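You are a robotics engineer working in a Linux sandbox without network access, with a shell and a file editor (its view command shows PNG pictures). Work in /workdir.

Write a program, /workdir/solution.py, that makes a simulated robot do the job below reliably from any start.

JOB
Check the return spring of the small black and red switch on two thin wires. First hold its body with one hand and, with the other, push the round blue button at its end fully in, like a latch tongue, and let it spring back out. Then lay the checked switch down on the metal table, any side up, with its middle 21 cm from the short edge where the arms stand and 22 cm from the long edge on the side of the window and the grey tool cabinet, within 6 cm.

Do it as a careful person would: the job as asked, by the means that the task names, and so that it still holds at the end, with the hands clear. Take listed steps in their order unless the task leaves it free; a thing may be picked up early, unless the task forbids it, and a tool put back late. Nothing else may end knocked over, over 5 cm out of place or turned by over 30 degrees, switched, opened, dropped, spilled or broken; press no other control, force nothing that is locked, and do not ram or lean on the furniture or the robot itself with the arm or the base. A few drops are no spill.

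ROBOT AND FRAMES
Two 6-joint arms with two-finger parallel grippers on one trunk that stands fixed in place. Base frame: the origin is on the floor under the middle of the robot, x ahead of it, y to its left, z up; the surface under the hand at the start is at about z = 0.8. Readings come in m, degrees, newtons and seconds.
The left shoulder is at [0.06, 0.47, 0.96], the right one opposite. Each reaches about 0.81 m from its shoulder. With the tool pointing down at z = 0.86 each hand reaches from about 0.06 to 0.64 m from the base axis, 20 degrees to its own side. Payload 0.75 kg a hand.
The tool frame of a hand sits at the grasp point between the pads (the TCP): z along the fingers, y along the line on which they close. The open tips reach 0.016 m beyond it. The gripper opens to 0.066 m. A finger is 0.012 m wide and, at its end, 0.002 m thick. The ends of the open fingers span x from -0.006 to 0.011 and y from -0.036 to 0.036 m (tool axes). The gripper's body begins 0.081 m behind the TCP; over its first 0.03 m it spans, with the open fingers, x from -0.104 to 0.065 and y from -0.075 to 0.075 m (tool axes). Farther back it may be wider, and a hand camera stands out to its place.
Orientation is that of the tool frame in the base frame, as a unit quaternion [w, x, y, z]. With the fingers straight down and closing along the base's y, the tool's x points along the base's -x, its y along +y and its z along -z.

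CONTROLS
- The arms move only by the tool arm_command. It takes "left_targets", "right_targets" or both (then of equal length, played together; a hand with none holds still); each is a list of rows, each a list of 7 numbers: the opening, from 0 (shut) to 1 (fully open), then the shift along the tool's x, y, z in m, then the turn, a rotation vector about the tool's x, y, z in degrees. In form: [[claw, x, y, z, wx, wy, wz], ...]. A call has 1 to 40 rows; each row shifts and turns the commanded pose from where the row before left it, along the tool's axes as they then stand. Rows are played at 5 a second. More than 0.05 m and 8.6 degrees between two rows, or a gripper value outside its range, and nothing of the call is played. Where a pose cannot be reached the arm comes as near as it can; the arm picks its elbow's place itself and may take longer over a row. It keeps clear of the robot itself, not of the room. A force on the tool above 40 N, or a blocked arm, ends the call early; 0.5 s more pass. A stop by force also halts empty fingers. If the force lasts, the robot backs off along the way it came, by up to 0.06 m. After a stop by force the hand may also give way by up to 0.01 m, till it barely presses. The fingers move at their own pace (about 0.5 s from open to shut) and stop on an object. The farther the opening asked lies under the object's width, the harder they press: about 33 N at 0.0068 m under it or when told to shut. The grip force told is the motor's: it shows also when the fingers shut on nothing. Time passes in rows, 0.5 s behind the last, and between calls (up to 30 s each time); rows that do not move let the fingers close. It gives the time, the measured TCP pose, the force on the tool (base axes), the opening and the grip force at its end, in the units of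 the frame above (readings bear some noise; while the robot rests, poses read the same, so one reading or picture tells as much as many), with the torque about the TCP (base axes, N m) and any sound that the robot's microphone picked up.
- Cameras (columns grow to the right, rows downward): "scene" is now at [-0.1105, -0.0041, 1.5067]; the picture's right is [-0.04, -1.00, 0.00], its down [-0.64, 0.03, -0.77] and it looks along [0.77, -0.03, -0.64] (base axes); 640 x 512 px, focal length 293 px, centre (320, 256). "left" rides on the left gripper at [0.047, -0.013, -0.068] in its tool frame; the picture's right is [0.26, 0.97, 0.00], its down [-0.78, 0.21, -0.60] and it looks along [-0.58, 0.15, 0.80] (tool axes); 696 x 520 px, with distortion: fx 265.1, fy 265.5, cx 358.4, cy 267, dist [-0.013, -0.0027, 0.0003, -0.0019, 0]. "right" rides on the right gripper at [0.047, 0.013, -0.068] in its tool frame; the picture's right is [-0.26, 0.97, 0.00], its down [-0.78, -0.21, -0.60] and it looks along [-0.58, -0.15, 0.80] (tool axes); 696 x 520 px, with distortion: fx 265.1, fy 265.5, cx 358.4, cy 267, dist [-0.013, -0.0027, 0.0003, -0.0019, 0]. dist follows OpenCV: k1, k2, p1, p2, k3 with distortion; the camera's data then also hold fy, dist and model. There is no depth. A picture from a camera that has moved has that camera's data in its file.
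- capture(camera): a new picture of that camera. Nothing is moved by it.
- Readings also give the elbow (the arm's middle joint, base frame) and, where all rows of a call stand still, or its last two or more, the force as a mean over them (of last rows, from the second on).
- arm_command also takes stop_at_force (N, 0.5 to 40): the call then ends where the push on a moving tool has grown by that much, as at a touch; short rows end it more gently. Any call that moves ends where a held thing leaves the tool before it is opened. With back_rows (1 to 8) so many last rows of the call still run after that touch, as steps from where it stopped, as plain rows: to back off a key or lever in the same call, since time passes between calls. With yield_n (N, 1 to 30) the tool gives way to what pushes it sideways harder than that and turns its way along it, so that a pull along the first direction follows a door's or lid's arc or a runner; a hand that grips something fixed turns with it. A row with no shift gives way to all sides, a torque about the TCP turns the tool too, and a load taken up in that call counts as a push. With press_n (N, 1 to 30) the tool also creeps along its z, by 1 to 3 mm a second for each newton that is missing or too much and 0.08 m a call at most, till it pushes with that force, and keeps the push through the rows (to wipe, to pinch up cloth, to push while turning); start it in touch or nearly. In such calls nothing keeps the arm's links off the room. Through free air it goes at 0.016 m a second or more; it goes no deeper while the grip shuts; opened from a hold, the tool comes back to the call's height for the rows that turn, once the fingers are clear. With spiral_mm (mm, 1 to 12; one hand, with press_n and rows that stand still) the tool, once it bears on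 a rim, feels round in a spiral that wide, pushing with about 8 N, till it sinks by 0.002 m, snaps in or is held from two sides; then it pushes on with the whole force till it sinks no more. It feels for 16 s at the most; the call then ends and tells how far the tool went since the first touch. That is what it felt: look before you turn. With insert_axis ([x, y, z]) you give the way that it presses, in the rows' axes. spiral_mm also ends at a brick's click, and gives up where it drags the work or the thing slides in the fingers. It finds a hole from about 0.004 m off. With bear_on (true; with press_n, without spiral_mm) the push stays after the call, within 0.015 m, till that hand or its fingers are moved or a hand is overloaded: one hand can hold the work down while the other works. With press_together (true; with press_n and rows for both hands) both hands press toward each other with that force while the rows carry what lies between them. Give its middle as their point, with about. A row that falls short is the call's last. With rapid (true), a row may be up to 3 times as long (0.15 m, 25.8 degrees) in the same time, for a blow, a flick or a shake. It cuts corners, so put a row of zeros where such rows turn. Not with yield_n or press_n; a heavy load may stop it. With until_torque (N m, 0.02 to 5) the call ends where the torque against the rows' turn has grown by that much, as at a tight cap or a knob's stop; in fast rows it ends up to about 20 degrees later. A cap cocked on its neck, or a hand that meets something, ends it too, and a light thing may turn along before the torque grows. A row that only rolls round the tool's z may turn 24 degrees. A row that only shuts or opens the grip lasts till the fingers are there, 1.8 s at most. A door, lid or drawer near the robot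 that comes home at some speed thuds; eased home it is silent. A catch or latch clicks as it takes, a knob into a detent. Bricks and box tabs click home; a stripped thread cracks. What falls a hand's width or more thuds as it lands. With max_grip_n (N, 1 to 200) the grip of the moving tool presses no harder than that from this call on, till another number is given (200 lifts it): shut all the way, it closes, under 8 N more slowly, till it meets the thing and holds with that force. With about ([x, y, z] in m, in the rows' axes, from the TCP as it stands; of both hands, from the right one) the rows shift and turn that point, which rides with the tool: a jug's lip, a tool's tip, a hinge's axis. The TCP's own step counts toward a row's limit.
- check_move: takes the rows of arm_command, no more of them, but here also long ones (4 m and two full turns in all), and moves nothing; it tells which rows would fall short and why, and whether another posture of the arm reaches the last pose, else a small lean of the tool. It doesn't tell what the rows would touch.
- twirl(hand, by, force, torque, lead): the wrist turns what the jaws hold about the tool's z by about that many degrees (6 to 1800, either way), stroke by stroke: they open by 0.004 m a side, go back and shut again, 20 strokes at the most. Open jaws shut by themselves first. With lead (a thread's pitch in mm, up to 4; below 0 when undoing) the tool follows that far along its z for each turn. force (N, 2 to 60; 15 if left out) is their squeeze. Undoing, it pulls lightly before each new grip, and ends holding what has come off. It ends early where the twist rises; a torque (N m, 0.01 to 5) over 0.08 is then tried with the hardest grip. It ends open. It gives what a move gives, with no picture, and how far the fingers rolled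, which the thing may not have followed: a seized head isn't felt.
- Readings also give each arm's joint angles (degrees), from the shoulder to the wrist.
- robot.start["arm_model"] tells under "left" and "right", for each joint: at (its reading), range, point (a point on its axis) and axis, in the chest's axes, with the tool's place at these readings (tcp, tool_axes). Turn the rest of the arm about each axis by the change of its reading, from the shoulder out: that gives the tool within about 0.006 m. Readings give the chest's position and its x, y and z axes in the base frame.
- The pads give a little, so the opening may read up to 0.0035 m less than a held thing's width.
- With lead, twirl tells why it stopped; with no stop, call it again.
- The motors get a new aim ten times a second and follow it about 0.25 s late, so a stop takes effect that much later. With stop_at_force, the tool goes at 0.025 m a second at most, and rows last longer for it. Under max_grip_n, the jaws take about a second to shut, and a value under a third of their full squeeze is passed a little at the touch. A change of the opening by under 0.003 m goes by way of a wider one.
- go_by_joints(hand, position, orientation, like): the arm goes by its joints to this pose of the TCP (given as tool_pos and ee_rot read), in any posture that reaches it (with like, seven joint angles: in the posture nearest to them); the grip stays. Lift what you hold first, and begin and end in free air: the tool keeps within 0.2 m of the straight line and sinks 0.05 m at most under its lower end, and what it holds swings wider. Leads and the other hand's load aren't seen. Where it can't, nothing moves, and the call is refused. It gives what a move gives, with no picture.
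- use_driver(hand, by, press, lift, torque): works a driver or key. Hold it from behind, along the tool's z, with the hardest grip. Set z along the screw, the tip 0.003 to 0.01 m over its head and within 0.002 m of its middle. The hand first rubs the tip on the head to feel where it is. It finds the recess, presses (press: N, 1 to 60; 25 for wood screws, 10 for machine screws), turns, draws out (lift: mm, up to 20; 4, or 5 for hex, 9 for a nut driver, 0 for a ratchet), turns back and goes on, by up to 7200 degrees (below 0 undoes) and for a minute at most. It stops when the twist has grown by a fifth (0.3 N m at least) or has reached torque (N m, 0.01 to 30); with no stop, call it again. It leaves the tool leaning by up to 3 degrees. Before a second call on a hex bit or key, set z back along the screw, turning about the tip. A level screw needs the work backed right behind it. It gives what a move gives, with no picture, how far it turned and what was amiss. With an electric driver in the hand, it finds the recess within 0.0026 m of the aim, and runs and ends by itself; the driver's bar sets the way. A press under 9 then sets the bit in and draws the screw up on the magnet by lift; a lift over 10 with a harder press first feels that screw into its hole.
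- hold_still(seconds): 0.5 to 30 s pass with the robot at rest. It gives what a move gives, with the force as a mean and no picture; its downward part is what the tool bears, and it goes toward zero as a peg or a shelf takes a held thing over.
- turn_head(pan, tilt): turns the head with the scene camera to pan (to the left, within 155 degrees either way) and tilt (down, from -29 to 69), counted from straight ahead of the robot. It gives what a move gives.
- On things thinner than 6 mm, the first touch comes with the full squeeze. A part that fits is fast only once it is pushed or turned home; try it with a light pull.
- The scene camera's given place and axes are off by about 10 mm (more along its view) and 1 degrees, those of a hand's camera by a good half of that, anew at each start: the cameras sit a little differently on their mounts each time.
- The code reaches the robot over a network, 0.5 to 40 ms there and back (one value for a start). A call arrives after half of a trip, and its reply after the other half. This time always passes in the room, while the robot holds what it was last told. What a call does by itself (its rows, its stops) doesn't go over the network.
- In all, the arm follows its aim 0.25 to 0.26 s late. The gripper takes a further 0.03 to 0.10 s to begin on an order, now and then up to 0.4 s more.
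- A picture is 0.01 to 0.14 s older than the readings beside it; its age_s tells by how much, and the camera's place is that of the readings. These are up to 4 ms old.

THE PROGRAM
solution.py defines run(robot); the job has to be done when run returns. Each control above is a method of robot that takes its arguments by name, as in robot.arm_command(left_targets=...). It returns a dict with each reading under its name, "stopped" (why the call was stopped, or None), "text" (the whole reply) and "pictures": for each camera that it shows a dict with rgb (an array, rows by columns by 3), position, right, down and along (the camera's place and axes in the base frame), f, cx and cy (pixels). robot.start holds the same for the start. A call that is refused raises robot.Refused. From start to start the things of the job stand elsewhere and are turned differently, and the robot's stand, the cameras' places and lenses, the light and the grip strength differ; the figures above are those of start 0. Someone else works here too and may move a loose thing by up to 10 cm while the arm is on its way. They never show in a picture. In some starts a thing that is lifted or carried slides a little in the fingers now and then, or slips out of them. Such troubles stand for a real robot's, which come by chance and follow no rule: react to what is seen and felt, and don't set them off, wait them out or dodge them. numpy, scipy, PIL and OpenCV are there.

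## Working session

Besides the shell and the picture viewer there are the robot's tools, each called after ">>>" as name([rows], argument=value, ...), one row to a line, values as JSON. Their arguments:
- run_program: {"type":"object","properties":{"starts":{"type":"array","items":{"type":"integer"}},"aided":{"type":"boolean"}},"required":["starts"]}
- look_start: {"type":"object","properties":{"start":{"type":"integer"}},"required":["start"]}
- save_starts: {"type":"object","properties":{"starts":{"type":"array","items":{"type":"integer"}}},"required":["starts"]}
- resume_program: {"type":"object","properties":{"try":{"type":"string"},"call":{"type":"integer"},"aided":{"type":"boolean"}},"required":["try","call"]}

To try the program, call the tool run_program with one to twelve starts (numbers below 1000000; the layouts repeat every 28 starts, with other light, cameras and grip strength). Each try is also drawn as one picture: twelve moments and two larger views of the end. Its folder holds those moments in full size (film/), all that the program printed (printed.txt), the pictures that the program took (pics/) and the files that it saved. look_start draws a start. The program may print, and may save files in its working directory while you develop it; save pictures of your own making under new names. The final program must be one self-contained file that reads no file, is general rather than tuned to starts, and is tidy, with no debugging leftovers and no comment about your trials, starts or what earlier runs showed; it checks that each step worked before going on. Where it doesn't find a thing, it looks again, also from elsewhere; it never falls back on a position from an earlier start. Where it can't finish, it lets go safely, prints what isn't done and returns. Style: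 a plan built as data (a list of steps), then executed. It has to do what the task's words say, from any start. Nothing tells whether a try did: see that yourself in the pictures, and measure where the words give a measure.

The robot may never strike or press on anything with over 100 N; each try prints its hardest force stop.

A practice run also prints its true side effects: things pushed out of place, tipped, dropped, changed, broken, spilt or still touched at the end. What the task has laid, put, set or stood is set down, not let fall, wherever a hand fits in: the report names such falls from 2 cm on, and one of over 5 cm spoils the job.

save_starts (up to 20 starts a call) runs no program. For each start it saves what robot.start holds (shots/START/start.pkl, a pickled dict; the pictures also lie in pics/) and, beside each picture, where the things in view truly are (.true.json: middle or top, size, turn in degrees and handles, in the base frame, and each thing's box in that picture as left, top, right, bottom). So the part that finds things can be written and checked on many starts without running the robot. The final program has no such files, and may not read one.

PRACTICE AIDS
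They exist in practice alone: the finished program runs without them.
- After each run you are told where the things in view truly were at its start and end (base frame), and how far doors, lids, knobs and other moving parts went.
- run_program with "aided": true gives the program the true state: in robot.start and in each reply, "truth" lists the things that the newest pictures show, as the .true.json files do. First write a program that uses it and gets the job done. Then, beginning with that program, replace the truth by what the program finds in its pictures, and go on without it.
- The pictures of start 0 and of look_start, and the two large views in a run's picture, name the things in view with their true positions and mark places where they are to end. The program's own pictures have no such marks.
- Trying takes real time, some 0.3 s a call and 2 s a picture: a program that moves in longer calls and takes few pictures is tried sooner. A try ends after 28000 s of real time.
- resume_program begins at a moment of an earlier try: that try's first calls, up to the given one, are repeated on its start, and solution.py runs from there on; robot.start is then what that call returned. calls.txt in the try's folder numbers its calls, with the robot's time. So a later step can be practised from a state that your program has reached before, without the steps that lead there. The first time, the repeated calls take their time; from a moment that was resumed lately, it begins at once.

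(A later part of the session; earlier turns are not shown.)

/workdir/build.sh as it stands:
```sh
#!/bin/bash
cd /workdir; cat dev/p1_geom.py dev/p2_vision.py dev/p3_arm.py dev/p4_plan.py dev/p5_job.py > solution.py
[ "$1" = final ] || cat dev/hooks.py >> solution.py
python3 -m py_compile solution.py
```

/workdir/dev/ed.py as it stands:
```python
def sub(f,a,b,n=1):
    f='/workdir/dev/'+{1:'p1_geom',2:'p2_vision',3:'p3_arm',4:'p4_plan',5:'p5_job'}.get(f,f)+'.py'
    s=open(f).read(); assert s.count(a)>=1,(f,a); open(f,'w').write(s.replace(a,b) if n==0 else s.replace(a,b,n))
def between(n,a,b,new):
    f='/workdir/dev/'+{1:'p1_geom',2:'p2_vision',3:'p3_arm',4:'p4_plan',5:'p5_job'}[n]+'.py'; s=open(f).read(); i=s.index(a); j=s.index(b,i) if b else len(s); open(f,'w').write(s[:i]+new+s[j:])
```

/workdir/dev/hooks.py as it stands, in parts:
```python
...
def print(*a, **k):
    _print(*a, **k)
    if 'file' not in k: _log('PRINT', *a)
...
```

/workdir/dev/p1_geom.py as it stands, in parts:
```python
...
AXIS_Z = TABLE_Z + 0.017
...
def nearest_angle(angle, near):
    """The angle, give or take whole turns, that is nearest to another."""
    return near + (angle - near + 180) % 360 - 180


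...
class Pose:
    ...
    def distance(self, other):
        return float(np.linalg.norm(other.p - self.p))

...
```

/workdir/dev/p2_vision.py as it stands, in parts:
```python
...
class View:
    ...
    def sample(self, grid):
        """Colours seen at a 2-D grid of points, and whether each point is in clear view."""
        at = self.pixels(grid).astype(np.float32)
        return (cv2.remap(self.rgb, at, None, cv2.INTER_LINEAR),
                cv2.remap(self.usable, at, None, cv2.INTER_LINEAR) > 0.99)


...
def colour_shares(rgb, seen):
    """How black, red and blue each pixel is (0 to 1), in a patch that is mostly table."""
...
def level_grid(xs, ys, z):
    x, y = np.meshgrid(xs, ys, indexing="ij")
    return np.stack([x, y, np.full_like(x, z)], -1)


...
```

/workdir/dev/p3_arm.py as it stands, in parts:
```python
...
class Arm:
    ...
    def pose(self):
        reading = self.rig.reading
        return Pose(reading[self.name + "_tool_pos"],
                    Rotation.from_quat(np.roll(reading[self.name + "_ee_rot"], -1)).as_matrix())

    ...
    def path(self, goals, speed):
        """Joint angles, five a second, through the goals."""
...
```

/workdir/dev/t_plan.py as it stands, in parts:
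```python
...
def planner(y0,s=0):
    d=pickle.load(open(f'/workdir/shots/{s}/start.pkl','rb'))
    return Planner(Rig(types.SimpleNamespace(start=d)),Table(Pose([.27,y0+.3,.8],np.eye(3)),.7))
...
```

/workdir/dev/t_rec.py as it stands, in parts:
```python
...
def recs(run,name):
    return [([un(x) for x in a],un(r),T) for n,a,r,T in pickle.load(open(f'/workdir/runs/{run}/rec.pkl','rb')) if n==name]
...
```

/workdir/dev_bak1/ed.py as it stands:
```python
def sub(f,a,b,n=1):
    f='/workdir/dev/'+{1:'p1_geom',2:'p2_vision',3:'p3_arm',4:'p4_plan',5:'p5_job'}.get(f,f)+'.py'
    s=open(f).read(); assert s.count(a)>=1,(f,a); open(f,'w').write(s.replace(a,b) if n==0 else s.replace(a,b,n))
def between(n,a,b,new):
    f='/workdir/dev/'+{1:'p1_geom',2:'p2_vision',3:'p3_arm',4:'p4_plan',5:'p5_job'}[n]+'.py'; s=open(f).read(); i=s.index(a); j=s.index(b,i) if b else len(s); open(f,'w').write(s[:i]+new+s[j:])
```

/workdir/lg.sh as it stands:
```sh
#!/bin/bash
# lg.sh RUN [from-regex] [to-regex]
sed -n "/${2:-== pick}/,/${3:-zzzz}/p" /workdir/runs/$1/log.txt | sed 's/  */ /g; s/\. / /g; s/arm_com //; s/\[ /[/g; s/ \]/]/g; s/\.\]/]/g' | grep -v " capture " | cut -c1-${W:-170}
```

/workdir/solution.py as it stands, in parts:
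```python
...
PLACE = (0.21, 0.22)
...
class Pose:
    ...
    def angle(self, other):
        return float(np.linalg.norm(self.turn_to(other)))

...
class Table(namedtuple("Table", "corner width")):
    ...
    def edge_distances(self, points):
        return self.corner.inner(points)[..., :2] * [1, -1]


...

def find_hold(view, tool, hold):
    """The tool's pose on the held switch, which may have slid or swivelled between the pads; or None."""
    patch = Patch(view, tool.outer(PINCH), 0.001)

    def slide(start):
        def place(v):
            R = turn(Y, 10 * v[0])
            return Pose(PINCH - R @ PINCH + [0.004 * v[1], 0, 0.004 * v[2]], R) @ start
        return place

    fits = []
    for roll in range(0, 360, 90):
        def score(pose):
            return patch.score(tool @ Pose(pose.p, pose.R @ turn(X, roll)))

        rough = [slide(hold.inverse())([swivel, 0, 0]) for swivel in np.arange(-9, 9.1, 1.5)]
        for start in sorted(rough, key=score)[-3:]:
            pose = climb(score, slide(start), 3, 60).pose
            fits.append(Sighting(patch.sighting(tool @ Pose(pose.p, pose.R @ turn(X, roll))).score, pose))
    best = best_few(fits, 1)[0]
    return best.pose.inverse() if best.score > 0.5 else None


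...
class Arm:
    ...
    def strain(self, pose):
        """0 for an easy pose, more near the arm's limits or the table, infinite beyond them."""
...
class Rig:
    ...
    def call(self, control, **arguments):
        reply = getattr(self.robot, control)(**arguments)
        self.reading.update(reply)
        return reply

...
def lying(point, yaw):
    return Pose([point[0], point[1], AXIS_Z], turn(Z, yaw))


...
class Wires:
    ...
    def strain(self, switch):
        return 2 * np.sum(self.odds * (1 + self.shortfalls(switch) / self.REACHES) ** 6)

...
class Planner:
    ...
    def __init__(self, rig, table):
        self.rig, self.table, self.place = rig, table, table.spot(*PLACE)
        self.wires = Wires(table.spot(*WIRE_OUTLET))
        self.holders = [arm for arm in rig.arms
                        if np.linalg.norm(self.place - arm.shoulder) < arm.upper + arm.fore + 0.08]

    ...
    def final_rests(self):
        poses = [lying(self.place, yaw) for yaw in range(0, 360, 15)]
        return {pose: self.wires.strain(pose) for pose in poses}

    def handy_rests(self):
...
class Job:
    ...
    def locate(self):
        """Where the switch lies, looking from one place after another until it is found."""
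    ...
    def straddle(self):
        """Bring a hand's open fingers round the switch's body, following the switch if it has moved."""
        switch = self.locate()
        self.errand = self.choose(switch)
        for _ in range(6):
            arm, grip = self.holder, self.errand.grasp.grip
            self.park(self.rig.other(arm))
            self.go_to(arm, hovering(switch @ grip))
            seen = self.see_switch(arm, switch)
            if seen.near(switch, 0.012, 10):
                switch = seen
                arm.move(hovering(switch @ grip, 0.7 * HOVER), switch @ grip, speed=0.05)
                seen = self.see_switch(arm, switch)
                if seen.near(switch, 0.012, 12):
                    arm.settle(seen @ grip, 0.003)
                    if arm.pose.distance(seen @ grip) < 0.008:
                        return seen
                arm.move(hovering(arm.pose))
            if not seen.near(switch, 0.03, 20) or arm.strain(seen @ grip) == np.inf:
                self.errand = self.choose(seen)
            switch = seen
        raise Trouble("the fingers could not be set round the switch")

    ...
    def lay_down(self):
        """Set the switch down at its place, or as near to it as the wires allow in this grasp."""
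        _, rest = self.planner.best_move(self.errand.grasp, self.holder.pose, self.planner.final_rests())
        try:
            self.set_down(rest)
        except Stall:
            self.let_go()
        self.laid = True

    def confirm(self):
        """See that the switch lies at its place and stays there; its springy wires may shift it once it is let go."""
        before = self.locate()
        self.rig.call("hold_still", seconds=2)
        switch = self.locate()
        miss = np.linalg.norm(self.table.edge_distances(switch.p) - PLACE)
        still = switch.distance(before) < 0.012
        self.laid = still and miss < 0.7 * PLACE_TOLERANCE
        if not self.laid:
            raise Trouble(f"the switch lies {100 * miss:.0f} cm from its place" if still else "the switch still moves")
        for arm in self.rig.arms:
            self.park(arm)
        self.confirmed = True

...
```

>>> run_program(starts=[112,115,118,120,124,126,127,128,121,125])

```text
start 112: the program ran to its end; ended at 116 s after 87 calls; force stops 0; side effects: none; picture: runs/015_start112/film.png
truly, at the start (base frame, m): panel push button middle [0.577, -0.053, 0.817], turned 180.0 degrees; blue button middle [0.541, -0.051, 0.816], slid to -0.0 (shut 0.0, open 0.004); aluminium plate top [0.4, 0.1, 0.8], turned 90.0 degrees; paper slip middle [0.373, 0.072, 0.8], its own corners [[0.407, 0.03, 0.8], [0.4, 0.119, 0.8], [0.34, 0.115, 0.8], [0.347, 0.025, 0.8]], 100% lying open; felt pen cap middle [0.371, 0.223, 0.806], turned 37.0 degrees; slim felt pen middle [0.336, 0.268, 0.806], turned 37.0 degrees; screwdriver middle [0.327, -0.247, 0.808], turned -54.0 degrees; ruler middle [0.5, -0.18, 0.801], turned 180.0 degrees; button wire middle [0.592, 0.016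, 0.816]; pendant cable middle [0.521, 0.028, 0.729]; button wire middle [0.615, 0.03, 0.807]
truly, at the end (base frame, m): panel push button middle [0.488, 0.182, 0.817], turned 115.0 degrees; blue button middle [0.474, 0.215, 0.816], slid to -0.0 (shut 0.0, open 0.004); aluminium plate top [0.4, 0.1, 0.8], turned 90.0 degrees; slim felt pen middle [0.336, 0.268, 0.806], turned 37.0 degrees; screwdriver middle [0.327, -0.247, 0.808], turned -54.0 degrees; felt pen cap middle [0.371, 0.223, 0.806], turned 37.0 degrees; ruler middle [0.5, -0.18, 0.801], turned 180.0 degrees
truly, parts that move: blue button slides from 0 (shut) to 4 (open) mm: -0 at the start, -0 to 4 on the way, -0 at the end
Done: the button went fully in and sprang back, and the switch lies at its place.

start 115: the program ran to its end; ended at 121 s after 89 calls; force stops 1, the hardest at 40 N; side effects: push button does not stay where it was left; picture: runs/015_start115/film.png
truly, at the start (base frame, m): panel push button middle [0.567, 0.024, 0.817], turned 94.0 degrees; blue button middle [0.566, 0.057, 0.816], slid to 0.0029 (shut 0.0, open 0.004); aluminium plate top [0.4, 0.15, 0.8], turned 90.0 degrees; screwdriver middle [0.327, -0.197, 0.808], turned -54.0 degrees; ruler middle [0.5, -0.13, 0.801], turned 180.0 degrees; felt pen cap middle [0.371, 0.273, 0.806], turned 37.0 degrees; paper slip middle [0.373, 0.122, 0.8], its own corners [[0.407, 0.08, 0.8], [0.4, 0.169, 0.8], [0.34, 0.165, 0.8], [0.347, 0.075, 0.8]], 100% lying open; slim felt pen middle [0.336, 0.318, 0.806], turned 37.0 degrees; button wire middle [0.573, 0.073, 0.814]; button wire middle [0.581, 0.063, 0.807]; pendant cable middle [0.518, 0.081, 0.729]
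truly, at the end (base frame, m): panel push button middle [0.504, 0.231, 0.818], turned -79.0 degrees; aluminium plate top [0.4, 0.15, 0.8], turned 90.0 degrees; slim felt pen middle [0.336, 0.318, 0.806], turned 37.0 degrees; felt pen cap middle [0.371, 0.273, 0.806], turned 37.0 degrees; screwdriver middle [0.327, -0.197, 0.808], turned -54.0 degrees; button wire middle [0.52, 0.2, 0.805]
truly, parts that move: blue button slides from 0 (shut) to 4 (open) mm: 2.9 at the start, -0 to 4 on the way, -0 at the end
Done: the button went fully in and sprang back, and the switch lies at its place.

start 118: the program ran to its end; ended at 87 s after 69 calls; force stops 0; side effects: none; picture: runs/015_start118/film.png
truly, at the start (base frame, m): panel push button middle [0.614, -0.189, 0.819], turned 72.0 degrees; aluminium plate top [0.4, -0.1, 0.8], turned 90.0 degrees; slim felt pen middle [0.336, 0.068, 0.806], turned 37.0 degrees; felt pen cap middle [0.371, 0.023, 0.806], turned 37.0 degrees; ruler middle [0.5, -0.38, 0.801], turned 180.0 degrees; screwdriver middle [0.327, -0.447, 0.808], turned -54.0 degrees; paper slip middle [0.373, -0.128, 0.8], its own corners [[0.407, -0.17, 0.8], [0.4, -0.081, 0.8], [0.34, -0.085, 0.8], [0.347, -0.175, 0.8]], 100% lying open; button wire middle [0.578, -0.159, 0.813]; pendant cable middle [0.521, -0.172, 0.729]; folded cardboard strip middle [0.759, -0.391, 0.852], turned 93.0 degrees
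truly, at the end (base frame, m): panel push button middle [0.496, -0.027, 0.818], turned 106.0 degrees; blue button middle [0.488, 0.008, 0.814], slid to -0.0 (shut 0.0, open 0.004); aluminium plate top [0.4, -0.1, 0.8], turned 90.0 degrees; screwdriver middle [0.327, -0.447, 0.808], turned -54.0 degrees; ruler middle [0.5, -0.38, 0.801], turned 180.0 degrees; paper slip middle [0.373, -0.128, 0.8], its own corners [[0.407, -0.17, 0.8], [0.4, -0.081, 0.8], [0.34, -0.085, 0.8], [0.347, -0.175, 0.8]], 100% lying open
truly, parts that move: blue button slides from 0 (shut) to 4 (open) mm: -0 at the start, -0 to 4 on the way, -0 at the end
Done: the button went fully in and sprang back, and the switch lies at its place.

start 120: the program ran to its end; ended at 94 s after 79 calls; force stops 0; side effects: none; picture: runs/015_start120/film.png
truly, at the start (base frame, m): panel push button middle [0.636, -0.165, 0.818], turned 91.0 degrees; aluminium plate top [0.4, -0.1, 0.8], turned 90.0 degrees; slim felt pen middle [0.336, 0.068, 0.806], turned 37.0 degrees; felt pen cap middle [0.371, 0.023, 0.806], turned 37.0 degrees; paper slip middle [0.373, -0.128, 0.8], its own corners [[0.407, -0.17, 0.8], [0.4, -0.081, 0.8], [0.34, -0.085, 0.8], [0.347, -0.175, 0.8]], 100% lying open; screwdriver middle [0.327, -0.447, 0.808], turned -54.0 degrees; ruler middle [0.5, -0.38, 0.801], turned 180.0 degrees; button wire middle [0.586, -0.164, 0.811]; button wire middle [0.6, -0.156, 0.807]; pendant cable middle [0.521, -0.171, 0.729]
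truly, at the end (base frame, m): panel push button middle [0.487, -0.027, 0.818], turned 109.0 degrees; blue button middle [0.477, 0.008, 0.814], slid to -0.0 (shut 0.0, open 0.004); aluminium plate top [0.4, -0.1, 0.8], turned 90.0 degrees; screwdriver middle [0.327, -0.447, 0.808], turned -54.0 degrees; ruler middle [0.5, -0.38, 0.801], turned 180.0 degrees; paper slip middle [0.373, -0.128, 0.8], its own corners [[0.407, -0.17, 0.8], [0.4, -0.081, 0.8], [0.34, -0.085, 0.8], [0.347, -0.175, 0.8]], 100% lying open
truly, parts that move: blue button slides from 0 (shut) to 4 (open) mm: -0 at the start, -0 to 4 on the way, -0 at the end; emergency stop button slides from 0 (shut) to 5 (open) mm: 0 at the start, 0 to 0 on the way, 0 at the end
Done: the button went fully in and sprang back, and the switch lies at its place.

start 124: the program ran to its end; ended at 279 s after 204 calls; force stops 8, the hardest at 40 N; side effects: none; picture: runs/015_start124/film.png
truly, at the start (base frame, m): panel push button middle [0.497, 0.074, 0.817], turned 84.0 degrees; aluminium plate top [0.4, 0.1, 0.8], turned 90.0 degrees; felt pen cap middle [0.371, 0.223, 0.806], turned 37.0 degrees; slim felt pen middle [0.336, 0.268, 0.806], turned 37.0 degrees; paper slip middle [0.373, 0.072, 0.8], its own corners [[0.407, 0.03, 0.8], [0.4, 0.119, 0.8], [0.34, 0.115, 0.8], [0.347, 0.025, 0.8]], 100% lying open; screwdriver middle [0.327, -0.247, 0.808], turned -54.0 degrees; button wire middle [0.503, 0.079, 0.815]; ruler middle [0.5, -0.18, 0.801], turned 180.0 degrees; button wire middle [0.559, 0.05, 0.804]; pendant cable middle [0.521, 0.028, 0.729]
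truly, at the end (base frame, m): panel push button middle [0.511, 0.151, 0.818], turned 15.0 degrees; aluminium plate top [0.4, 0.1, 0.8], turned 90.0 degrees; slim felt pen middle [0.336, 0.268, 0.806], turned 37.0 degrees; screwdriver middle [0.327, -0.247, 0.808], turned -54.0 degrees; felt pen cap middle [0.371, 0.223, 0.806], turned 37.0 degrees; ruler middle [0.5, -0.18, 0.801], turned 180.0 degrees
truly, parts that move: blue button slides from 0 (shut) to 4 (open) mm: -0 at the start, -0 to 4 on the way, -0 at the end
Could not see it lie there with the hands clear: the switch lies 6 cm from its place.
Could not lay the switch at its place: the switch slipped out of the fingers.
Could not see it lie there with the hands clear: the switch lies 5 cm from its place.
Could not see it lie there with the hands clear: the switch lies 4 cm from its place.
Could not see it lie there with the hands clear: the switch lies 5 cm from its place.
Could not see it lie there with the hands clear: the switch lies 4 cm from its place.
Done: the button went fully in and sprang back, and the switch lies at its place.

start 126: the program ran to its end; ended at 97 s after 70 calls; force stops 0; side effects: none; picture: runs/015_start126/film.png
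truly, at the start (base frame, m): panel push button middle [0.581, 0.229, 0.817], turned -31.0 degrees; aluminium plate top [0.4, 0.1, 0.8], turned 90.0 degrees; felt pen cap middle [0.371, 0.223, 0.806], turned 37.0 degrees; screwdriver middle [0.327, -0.247, 0.808], turned -54.0 degrees; paper slip middle [0.373, 0.073, 0.8], its own corners [[0.407, 0.03, 0.8], [0.4, 0.12, 0.8], [0.34, 0.115, 0.8], [0.347, 0.026, 0.8]], 100% lying open; slim felt pen middle [0.336, 0.268, 0.806], turned 37.0 degrees; button wire middle [0.553, 0.168, 0.809]; button wire middle [0.569, 0.176, 0.811]; ruler middle [0.5, -0.18, 0.801], turned -180.0 degrees; pendant cable middle [0.521, 0.029, 0.729]
truly, at the end (base frame, m): panel push button middle [0.487, 0.176, 0.817], turned 62.0 degrees; aluminium plate top [0.4, 0.1, 0.8], turned 90.0 degrees; slim felt pen middle [0.336, 0.268, 0.806], turned 37.0 degrees; screwdriver middle [0.327, -0.247, 0.808], turned -54.0 degrees; felt pen cap middle [0.371, 0.223, 0.806], turned 37.0 degrees; ruler middle [0.5, -0.18, 0.801], turned -180.0 degrees
truly, parts that move: emergency stop button slides from 0 (shut) to 5 (open) mm: 0 at the start, 0 to 0 on the way, 0 at the end; pendant minus key slides from 0 (shut) to 2 (open) mm: -0 at the start, -0 to -0 on the way, -0 at the end; blue button slides from 0 (shut) to 4 (open) mm: -0 at the start, -0 to 4 on the way, -0 at the end
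Done: the button went fully in and sprang back, and the switch lies at its place.

start 127: the program ran to its end; ended at 118 s after 84 calls; force stops 0; side effects: none; picture: runs/015_start127/film.png
truly, at the start (base frame, m): panel push button middle [0.665, 0.075, 0.817], turned 27.0 degrees; aluminium plate top [0.4, 0.0, 0.8], turned 90.0 degrees; screwdriver middle [0.327, -0.347, 0.808], turned -54.0 degrees; ruler middle [0.5, -0.28, 0.801], turned -180.0 degrees; paper slip middle [0.373, -0.027, 0.8], its own corners [[0.407, -0.07, 0.8], [0.4, 0.02, 0.8], [0.34, 0.015, 0.8], [0.347, -0.074, 0.8]], 100% lying open; pendant cable middle [0.52, -0.071, 0.729]; button wire middle [0.62, -0.001, 0.817]; felt pen cap middle [0.371, 0.123, 0.806], turned 37.0 degrees; folded cardboard strip middle [0.759, -0.291, 0.852], turned 93.0 degrees
truly, at the end (base frame, m): panel push button middle [0.494, 0.08, 0.818], turned 44.0 degrees; aluminium plate top [0.4, 0.0, 0.8], turned 90.0 degrees; screwdriver middle [0.327, -0.347, 0.808], turned -54.0 degrees; ruler middle [0.5, -0.28, 0.801], turned -180.0 degrees; slim felt pen middle [0.336, 0.168, 0.806], turned 37.0 degrees
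truly, parts that move: emergency stop button slides from 0 (shut) to 5 (open) mm: 0 at the start, 0 to 0 on the way, 0 at the end; pendant minus key slides from 0 (shut) to 2 (open) mm: -0 at the start, -0 to -0 on the way, -0 at the end; pendant run key slides from 0 (shut) to 2 (open) mm: -0 at the start, -0 to -0 on the way, -0 at the end; blue button slides from 0 (shut) to 4 (open) mm: -0 at the start, -0 to 4 on the way, -0 at the end
Done: the button went fully in and sprang back, and the switch lies at its place.

start 128: the program ran to its end; ended at 142 s after 103 calls; force stops 2, the hardest at 40 N; side effects: none; picture: runs/015_start128/film.png
truly, at the start (base frame, m): panel push button middle [0.612, -0.154, 0.818], turned -104.0 degrees; aluminium plate top [0.4, 0.0, 0.8], turned 90.0 degrees; felt pen cap middle [0.371, 0.123, 0.806], turned 37.0 degrees; paper slip middle [0.373, -0.027, 0.8], its own corners [[0.407, -0.07, 0.8], [0.4, 0.02, 0.8], [0.34, 0.015, 0.8], [0.347, -0.074, 0.8]], 100% lying open; slim felt pen middle [0.336, 0.168, 0.806], turned 37.0 degrees; button wire middle [0.579, -0.055, 0.814]; screwdriver middle [0.327, -0.347, 0.808], turned -54.0 degrees; button wire middle [0.584, -0.075, 0.811]; pendant cable middle [0.519, -0.07, 0.729]; ruler middle [0.5, -0.28, 0.801], turned -180.0 degrees
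truly, at the end (base frame, m): panel push button middle [0.49, 0.076, 0.818], turned 157.0 degrees; blue button middle [0.457, 0.09, 0.814], slid to -0.0 (shut 0.0, open 0.004); aluminium plate top [0.4, 0.0, 0.8], turned 90.0 degrees; screwdriver middle [0.327, -0.347, 0.808], turned -54.0 degrees; ruler middle [0.5, -0.28, 0.801], turned -180.0 degrees; slim felt pen middle [0.336, 0.168, 0.806], turned 37.0 degrees
truly, parts that move: blue button slides from 0 (shut) to 4 (open) mm: -0 at the start, -0 to 4 on the way, -0 at the end
Could not lay the switch at its place: the left arm cannot bring the switch there.
Done: the button went fully in and sprang back, and the switch lies at its place.

start 121: the program ran to its end; ended at 82 s after 63 calls; force stops 0; side effects: none; picture: runs/015_start121/film.png
truly, at the start (base frame, m): panel push button middle [0.409, 0.072, 0.817], turned -112.0 degrees; blue button middle [0.394, 0.039, 0.817], slid to -0.0 (shut 0.0, open 0.004); aluminium plate top [0.4, 0.1, 0.8], turned 90.0 degrees; slim felt pen middle [0.336, 0.268, 0.806], turned 37.0 degrees; felt pen cap middle [0.371, 0.223, 0.806], turned 37.0 degrees; paper slip middle [0.376, 0.081, 0.8], its own corners [[0.394, 0.031, 0.8], [0.415, 0.118, 0.8], [0.357, 0.132, 0.8], [0.336, 0.045, 0.8]], 100% lying open; screwdriver middle [0.327, -0.247, 0.808], turned -54.0 degrees; ruler middle [0.5, -0.18, 0.801], turned -180.0 degrees; button wire middle [0.492, 0.107, 0.805]; button wire middle [0.496, 0.124, 0.806]; pendant cable middle [0.521, 0.029, 0.729]; folded cardboard strip middle [0.759, -0.191, 0.852], turned 93.0 degrees
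truly, at the end (base frame, m): panel push button middle [0.474, 0.182, 0.817], turned 156.0 degrees; blue button middle [0.442, 0.198, 0.816], slid to -0.0 (shut 0.0, open 0.004); aluminium plate top [0.4, 0.1, 0.8], turned 90.0 degrees; slim felt pen middle [0.336, 0.268, 0.806], turned 37.0 degrees; screwdriver middle [0.327, -0.247, 0.808], turned -54.0 degrees; felt pen cap middle [0.371, 0.223, 0.806], turned 37.0 degrees
truly, parts that move: blue button slides from 0 (shut) to 4 (open) mm: -0 at the start, -0 to 4 on the way, -0 at the end
Done: the button went fully in and sprang back, and the switch lies at its place.

start 125: the program ran to its end; ended at 103 s after 74 calls; force stops 0; side effects: none; picture: runs/015_start125/film.png
truly, at the start (base frame, m): panel push button middle [0.582, -0.096, 0.817], turned -79.0 degrees; aluminium plate top [0.4, 0.05, 0.8], turned 90.0 degrees; felt pen cap middle [0.371, 0.173, 0.806], turned 37.0 degrees; slim felt pen middle [0.336, 0.218, 0.806], turned 37.0 degrees; screwdriver middle [0.327, -0.297, 0.808], turned -54.0 degrees; paper slip middle [0.373, 0.022, 0.8], its own corners [[0.407, -0.02, 0.8], [0.4, 0.069, 0.8], [0.34, 0.065, 0.8], [0.347, -0.025, 0.8]], 100% lying open; ruler middle [0.5, -0.23, 0.801], turned 180.0 degrees; button wire middle [0.583, 0.016, 0.808]; button wire middle [0.591, 0.002, 0.806]; pendant cable middle [0.521, -0.022, 0.729]
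truly, at the end (base frame, m): panel push button middle [0.487, 0.134, 0.817], turned 152.0 degrees; blue button middle [0.456, 0.152, 0.816], slid to -0.0 (shut 0.0, open 0.004); aluminium plate top [0.4, 0.05, 0.8], turned 90.0 degrees; screwdriver middle [0.327, -0.297, 0.808], turned -54.0 degrees; slim felt pen middle [0.336, 0.218, 0.806], turned 37.0 degrees; ruler middle [0.5, -0.23, 0.801], turned 180.0 degrees; felt pen cap middle [0.371, 0.173, 0.806], turned 37.0 degrees
truly, parts that move: blue button slides from 0 (shut) to 4 (open) mm: -0 at the start, -0 to 4 on the way, -0 at the end
Done: the button went fully in and sprang back, and the switch lies at its place.
```

```bash
cd /workdir && for s in 115 124 128; do ./st.sh 015_start$s; done; W=140 ./lg.sh 015_start115 | tail -12; python3 - <<'E'
from PIL import Image
import glob
ims=[]
for r,sel in (('115',[2,5,-5,-1]),('124',[2,-18,-9,-1])):
    fs=sorted(glob.glob(f'/workdir/runs/015_start{r}/pics/*_left.png'))
    ims+=[Image.open(fs[i]).convert('RGB').crop((170,20,570,440)) for i in sel]; print([fs[i][-12:] for i in sel])
s=Image.new('RGB',(1600,840))
for i,m in enumerate(ims): s.paste(m,((i%4)*400,(i//4)*420))
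s.save('/workdir/v/a.png')
E
```

```text
--- 015_start115
1.21(z+0) 
  fetch 10145L170 left f0 l-36 r-5 s10 c0.9/1.9 b 1/1.8>-30/0.5 1.57(z-4) 1.47(z-4) 1.38(z-2) H(-4,-2,2)l-3 1.46(z+0) 
  check 10145L170 left f0 l10 r0 s-0 c0.1/5.7 b -19/0.2>127/0.8>-1/1.7 1.68(z-4) 1.46(z-2) H(2,-3,2)l2 d0.5 d0.3 PUSH <click@67> d0.1 H(-0,-1,-1)l6 STOP@77:l H(2,-2,-8)TAUT11 H(-1,0,-1)l3 1.18(z+0) 1.16(z+0) Fmax 39
--- 015_start124
1.12(z+0) 
  check 72020L165 left f1 l-5 r-5 s-0 c0.3/4.2 b -70/0.2>-231/0.3>-107/1.6 1.62(z-3) 1.53(z-1) H(-2,0,-1)l-0 H(-0,0,0)l-1 d0.1 d0.0 d3.3 PUSH <click@47> d-0.1 H(-1,-1,11)TAUT7 H(-0,-1,2)l4 1.22(z+0) 1.23(z+0) TROUBLE 1.24(z+0) 
  place 31060L160 left f0 l-12 r0 s-0 c0.1/2.9 b -121/0.6>-62/2.6 1.65(z+3) 1.64(z+4) STOP@76:LEFT TROUBLE 1.14(z+0) 
  place 41050L161 left f0 l-8 r0 s-0 c0.0/2.9 b -124/0.5>-62/2.6 1.60(z+2) 1.65(z+2) H(1,0,-1)l8 STOP@90:l H(0,0,0)TAUT21 H(0,-1,0)l3 1.26(z+0) 1.27(z+0) TROUBLE 1.26(z+0) 
  place 40050L152 left f1 l-0 r0 s-0 c0.0/3.9 b -66/0.6>-62/3.6 1.69(z-3) 1.72(z-2) H(1,0,1)l5 STOP@116:l STOP@117:l H(0,0,0)TAUT23 H(-1,-1,1)l5 1.28(z+0) 1.25(z+0) TROUBLE 1.23(z+0) 
  place 50040L149 left f1 l-0 r0 s-0 c0.0/4.3 b -70/0.7>-77/4.0 1.70(z-3) 1.72(z-2) H(1,0,1)l-1 STOP@142:l STOP@143:l H(0,-0,0)TAUT12 H(-0,-0,0)l3 1.31(z+0) 1.32(z+0) TROUBLE 1.29(z+0) 
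  place 40051L147 left f1 l-0 r0 s-0 c0.0/4.7 b -81/0.8>-62/4.4 1.69(z-3) 1.69(z-2) H(0,-0,2)l5 STOP@167:l STOP@168:l H(0,-0,0)TAUT22 H(-0,0,-1)l5 1.23(z+0) 1.25(z+0) TROUBLE 1.22(z+0) 
  place 40051L147 left f0 l-0 r0 s-0 c0.0/4.7 b -72/0.9>-62/4.4 1.64(z-1) 1.43(z-0) H(3,2,-3)l7 STOP@192:l H(1,-1,-0)TAUT21 H(-1,-0,3)l5 1.22(z+0) 1.20(z+0) Fmax 40
--- 015_start128
0.71(z+0) 
  fetch 90000L165 right f0 l-24 r0 s-0 c0.2/0.9 b -139/0.8>-255/0.1 1.48(z-3) 1.43(z-2) 1.42(z+0) H(0,-1,8)l2 0.73(z+0) 
  check 90000L165 left f1 l30 r10 s-0 c0.8/3.4 b -244/0.0>-237/0.1>-288/1.8 1.37(z-2) 1.30(z+0) H(1,-2,13)TAUT-1 H(1,-0,-4)l-1 d0.5 d0.5 PUSH <click@61> d0.8 H(-3,3,-18)TAUT0 TROUBLE STOP@72:l STOP@73:l H(-0,-0,-0)l3 0.84(z+0) 
  place 90000L152 left f1 l-16 r10 s-10 c0.9/1.5 b -254/0.2>-198/0.4 1.59(z+1) 1.56(z+1) H(-1,1,4)l2 H(-0,-1,1)l-2 H(0,1,-1)l-1 H(0,-0,-0)l-1 1.04(z+0) 1.03(z+0) Fmax 36
 # sweep 0 lag 3 to [490.9 225.2 852] yaw -60 pitch 0 roll 0 len [174 157 151 163 155] b13 10054L167
== lower
 82 112.0 left n7 [487.9 229.5 828.3] F[8 -6 4] o34.8
 err [-2.1 2.6 1.6] 0.4 lead [-0 1 0.1 0.2 0.1 -0.4]
 83 114.1 left n2 [488.3 228.4 829.2] F[-8 5 -1] o65.8
 84 116.4 left n9 [487.2 232.8 969.3] F[-1 1 -9] o65.8
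 err [-0.6 3.7 9.3] 0.5 lead [-0.1 -1.8 -0.4 0 -0.2 -0.5]
 85 118.0 go_by_j left n0 [303.5 497.5 1045.1] F[11 1 4] o65.8
 # find_switch 1.18 [513.5 230 817] yaw -78 pitch 0 roll 0 (0.4s)
 87 121.0 hold_st 
 # find_switch 1.16 [509.5 227.1 817] yaw -77 pitch 0 roll 0 (0.4s)
PRINT Done: the button went fully in and sprang back, and the switch lies at its place.
['028_left.png', '040_left.png', '052_left.png', '095_left.png']
['027_left.png', '134_left.png', '184_left.png', '221_left.png']
```

View /workdir/v/a.png

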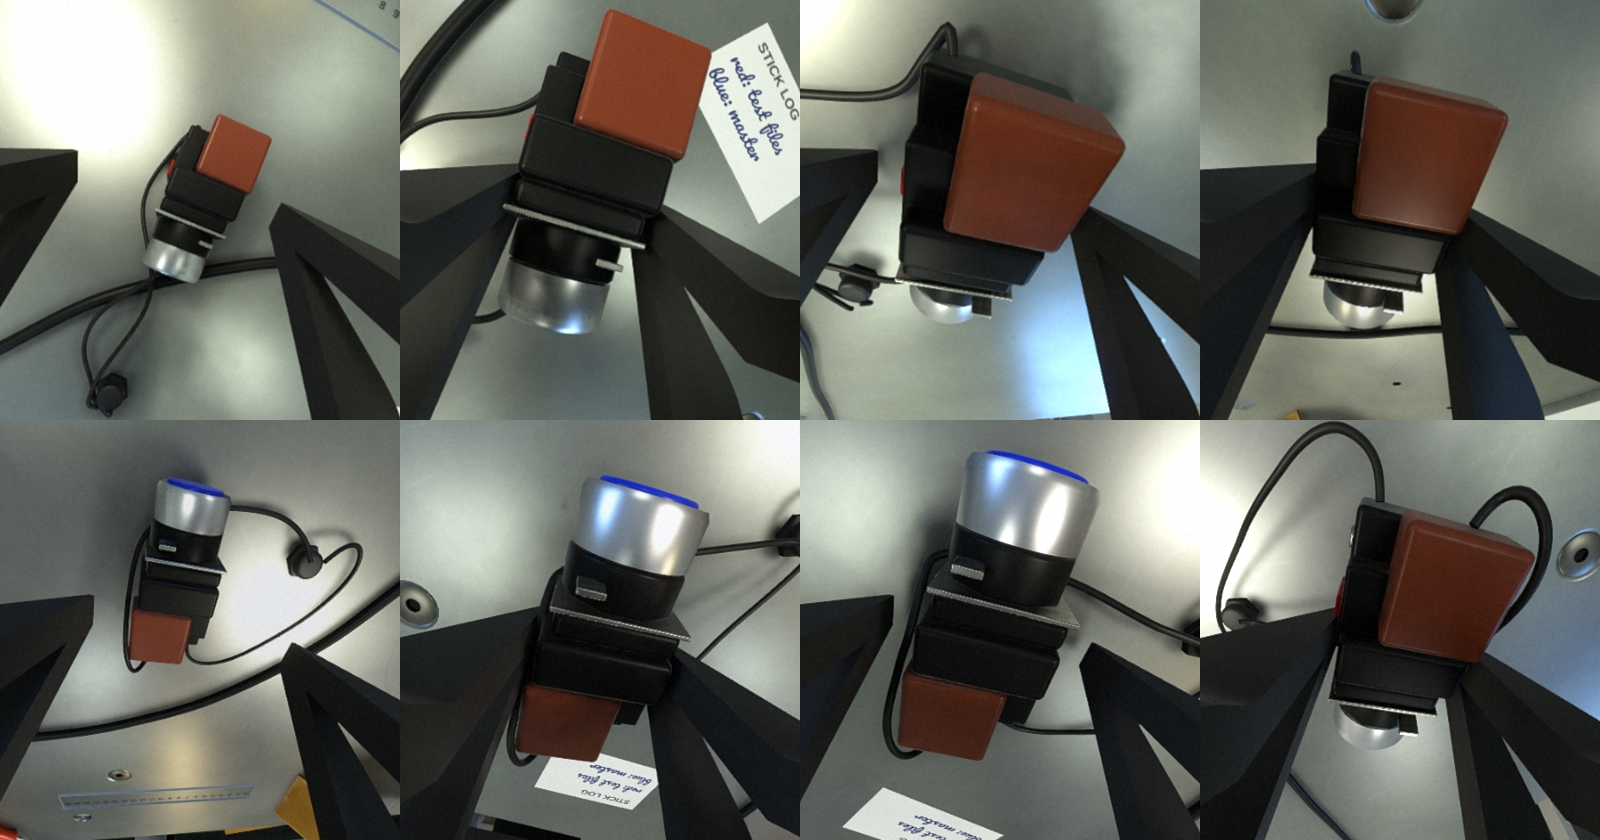

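```bash
cd /workdir/dev && cat t_rec.py | head -40; cat > t_still.py <<'E'
from t_rec import *
import glob,os
def drift(a,b,p):
    across=np.arange(-0.06,0.06,0.001); g=level_grid(p[0]+across,p[1]+across,AXIS_Z)
    c=[]
    for v in (a,b):
        m=sum(colour_shares(*v.sample(g)))
        c.append(m)
    return np.linalg.norm(np.subtract(*[ndimage.center_of_mass(m) for m in c])), np.sum(np.abs(c[0]-c[1])>0.5)
for d in sorted(glob.glob('/workdir/runs/'+sys.argv[1]+'*')):
    R=[x for x in recs(os.path.basename(d),'find_switch') if x[1] and x[0][0].camera.p[2]>1.2]
    o=[]
    for (a,r,_),(b,s,_) in zip(R,R[1:]):
        if b[0].n-a[0].n==2: o.append('%.1fmm/%.0fdeg(%.1f,%d)'%(1000*r.pose.distance(s.pose),abs(nearest_angle(r.pose.yaw-s.pose.yaw,0)),*drift(a[0],b[0],r.pose.p)))
    print(os.path.basename(d),*o)
E
python3 t_still.py 015
```

```text
import sys; sys.path.insert(0,'/workdir/dev')
from t_scene import *
def un(x):
    if isinstance(x,tuple) and x and isinstance(x[0],str):
        if x[0]=='pose': return Pose(x[1],x[2])
        if x[0]=='sight': return Sighting(x[1],Pose(x[2],x[3]))
        if x[0]=='view':
            v=View.__new__(View); v.n=x[1]; v.rgb=cv2.imdecode(x[2],1).astype(np.float32); v.camera=Pose(x[3],x[4]); v.focal,v.centre,v.dist=x[5:8]; v.usable=cv2.imdecode(x[8],0).astype(np.float32); return v
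    return x
def recs(run,name):
    return [([un(x) for x in a],un(r),T) for n,a,r,T in pickle.load(open(f'/workdir/runs/{run}/rec.pkl','rb')) if n==name]
def small(v,k=.5,text=''):
    im=cv2.resize((255*(v.rgb/255)**.8).astype('uint8'),(int(696*k),int(520*k)),interpolation=cv2.INTER_AREA); cv2.putText(im,text,(2,14),0,.5,(255,255,0)); return im
def shares(view,pose,size=240,half=0.06):
    p=Patch(view,pose.p,0.0005); a=np.arange(-p.half,p.half+1)*p.grain
    rgb,seen=view.sample(p.camera.outer(level_grid(a,a,p.range).swapaxes(0,1))); k,r,b=colour_shares(rgb,seen)
    im=(255*np.stack([1-k-b,1-k-r-b,1-k-r],-1).clip(0,1)).astype('uint8'); im[~seen]=(120,120,0); l=p.draw(pose)
    im[(l!=np.roll(l,1,0))|(l!=np.roll(l,1,1))]=(0,255,0); k=p.half-int(half/p.grain); return cv2.resize(im[k:-k,k:-k],(size,size))
def close(view,p,text,size=400,half=0.08):
    c=Pose(view.camera.p,axes_along(p-view.camera.p,view.camera.R[:,0])); a=np.linspace(-half,half,size)
    rgb,_=view.sample(c.outer(level_grid(a,a,np.linalg.norm(p-view.camera.p)).swapaxes(0,1))); im=(255*(rgb/255)**.55).astype('uint8'); cv2.putText(im,text,(2,14),0,.5,(255,255,0)); return im
015_start112 0.3mm/0deg(0.2,3)
015_start115 4.9mm/1deg(5.0,733)
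015_start118 0.2mm/1deg(0.0,5)
015_start120 0.5mm/0deg(0.2,10)
015_start121 0.5mm/1deg(0.2,16)
015_start124 1.1mm/4deg(0.3,3) 0.9mm/4deg(0.1,2) 0.5mm/1deg(0.2,2) 0.3mm/0deg(0.1,0) 0.3mm/0deg(0.3,0) 0.6mm/2deg(0.3,0)
015_start125 0.2mm/0deg(0.1,1)
015_start126 0.3mm/0deg(0.1,0)
015_start127 0.1mm/0deg(0.0,2)
015_start128 7.8mm/1deg(0.1,1)
```

```bash
cd /workdir/dev && python3 - <<'E'
from ed import *
sub(2,'''def find_hold(view''','''def lies_still(before, after, point):
    """Whether the switch near a point covers the same part of the table in two views."""
    across = np.arange(-0.06, 0.06, 0.001)
    grid = level_grid(point[0] + across, point[1] + across, AXIS_Z)
    first, second = (sum(colour_shares(*view.sample(grid))) for view in (before, after))
    return np.mean(np.abs(second - first) > 0.5) < 0.008


def find_hold(view''')
sub(5,'''        before = self.locate()
        self.rig.call("hold_still", seconds=2)
        switch = self.locate()
        miss = np.linalg.norm(self.table.edge_distances(switch.p) - PLACE)
        still = switch.distance(before) < 0.012
''','''        switch = self.locate()
        before = self.lookouts[0]()
        self.rig.call("hold_still", seconds=4)
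        still = lies_still(before, self.lookouts[0](), switch.p)
        miss = np.linalg.norm(self.table.edge_distances(switch.p) - PLACE)
''')
sub(5,'''self.planner.final_rests())
        try:''','''self.planner.final_rests())
        self.planner.tried_rests.append(rest)
        try:''')
sub(4,'''        self.holders = [''','''        self.tried_rests = []
        self.holders = [''')
sub(4,'''        poses = [lying(self.place, yaw) for yaw in range(0, 360, 15)]
        return {pose: self.wires.strain(pose) for pose in poses}
''','''        """Headings of the switch at its place, each with its cost; one that has been tried in vain costs more."""
        poses = [lying(self.place, yaw) for yaw in range(0, 360, 15)]
        return {pose: self.wires.strain(pose) + sum(4 * max(0, 1 - pose.angle(rest) / 60) for rest in self.tried_rests)
                for pose in poses}
''')
E
cd ..; ./build.sh final; awk 'length>120{print FILENAME": "FNR": "length}' solution.py; ./build.sh
```

```text
(no output)
```

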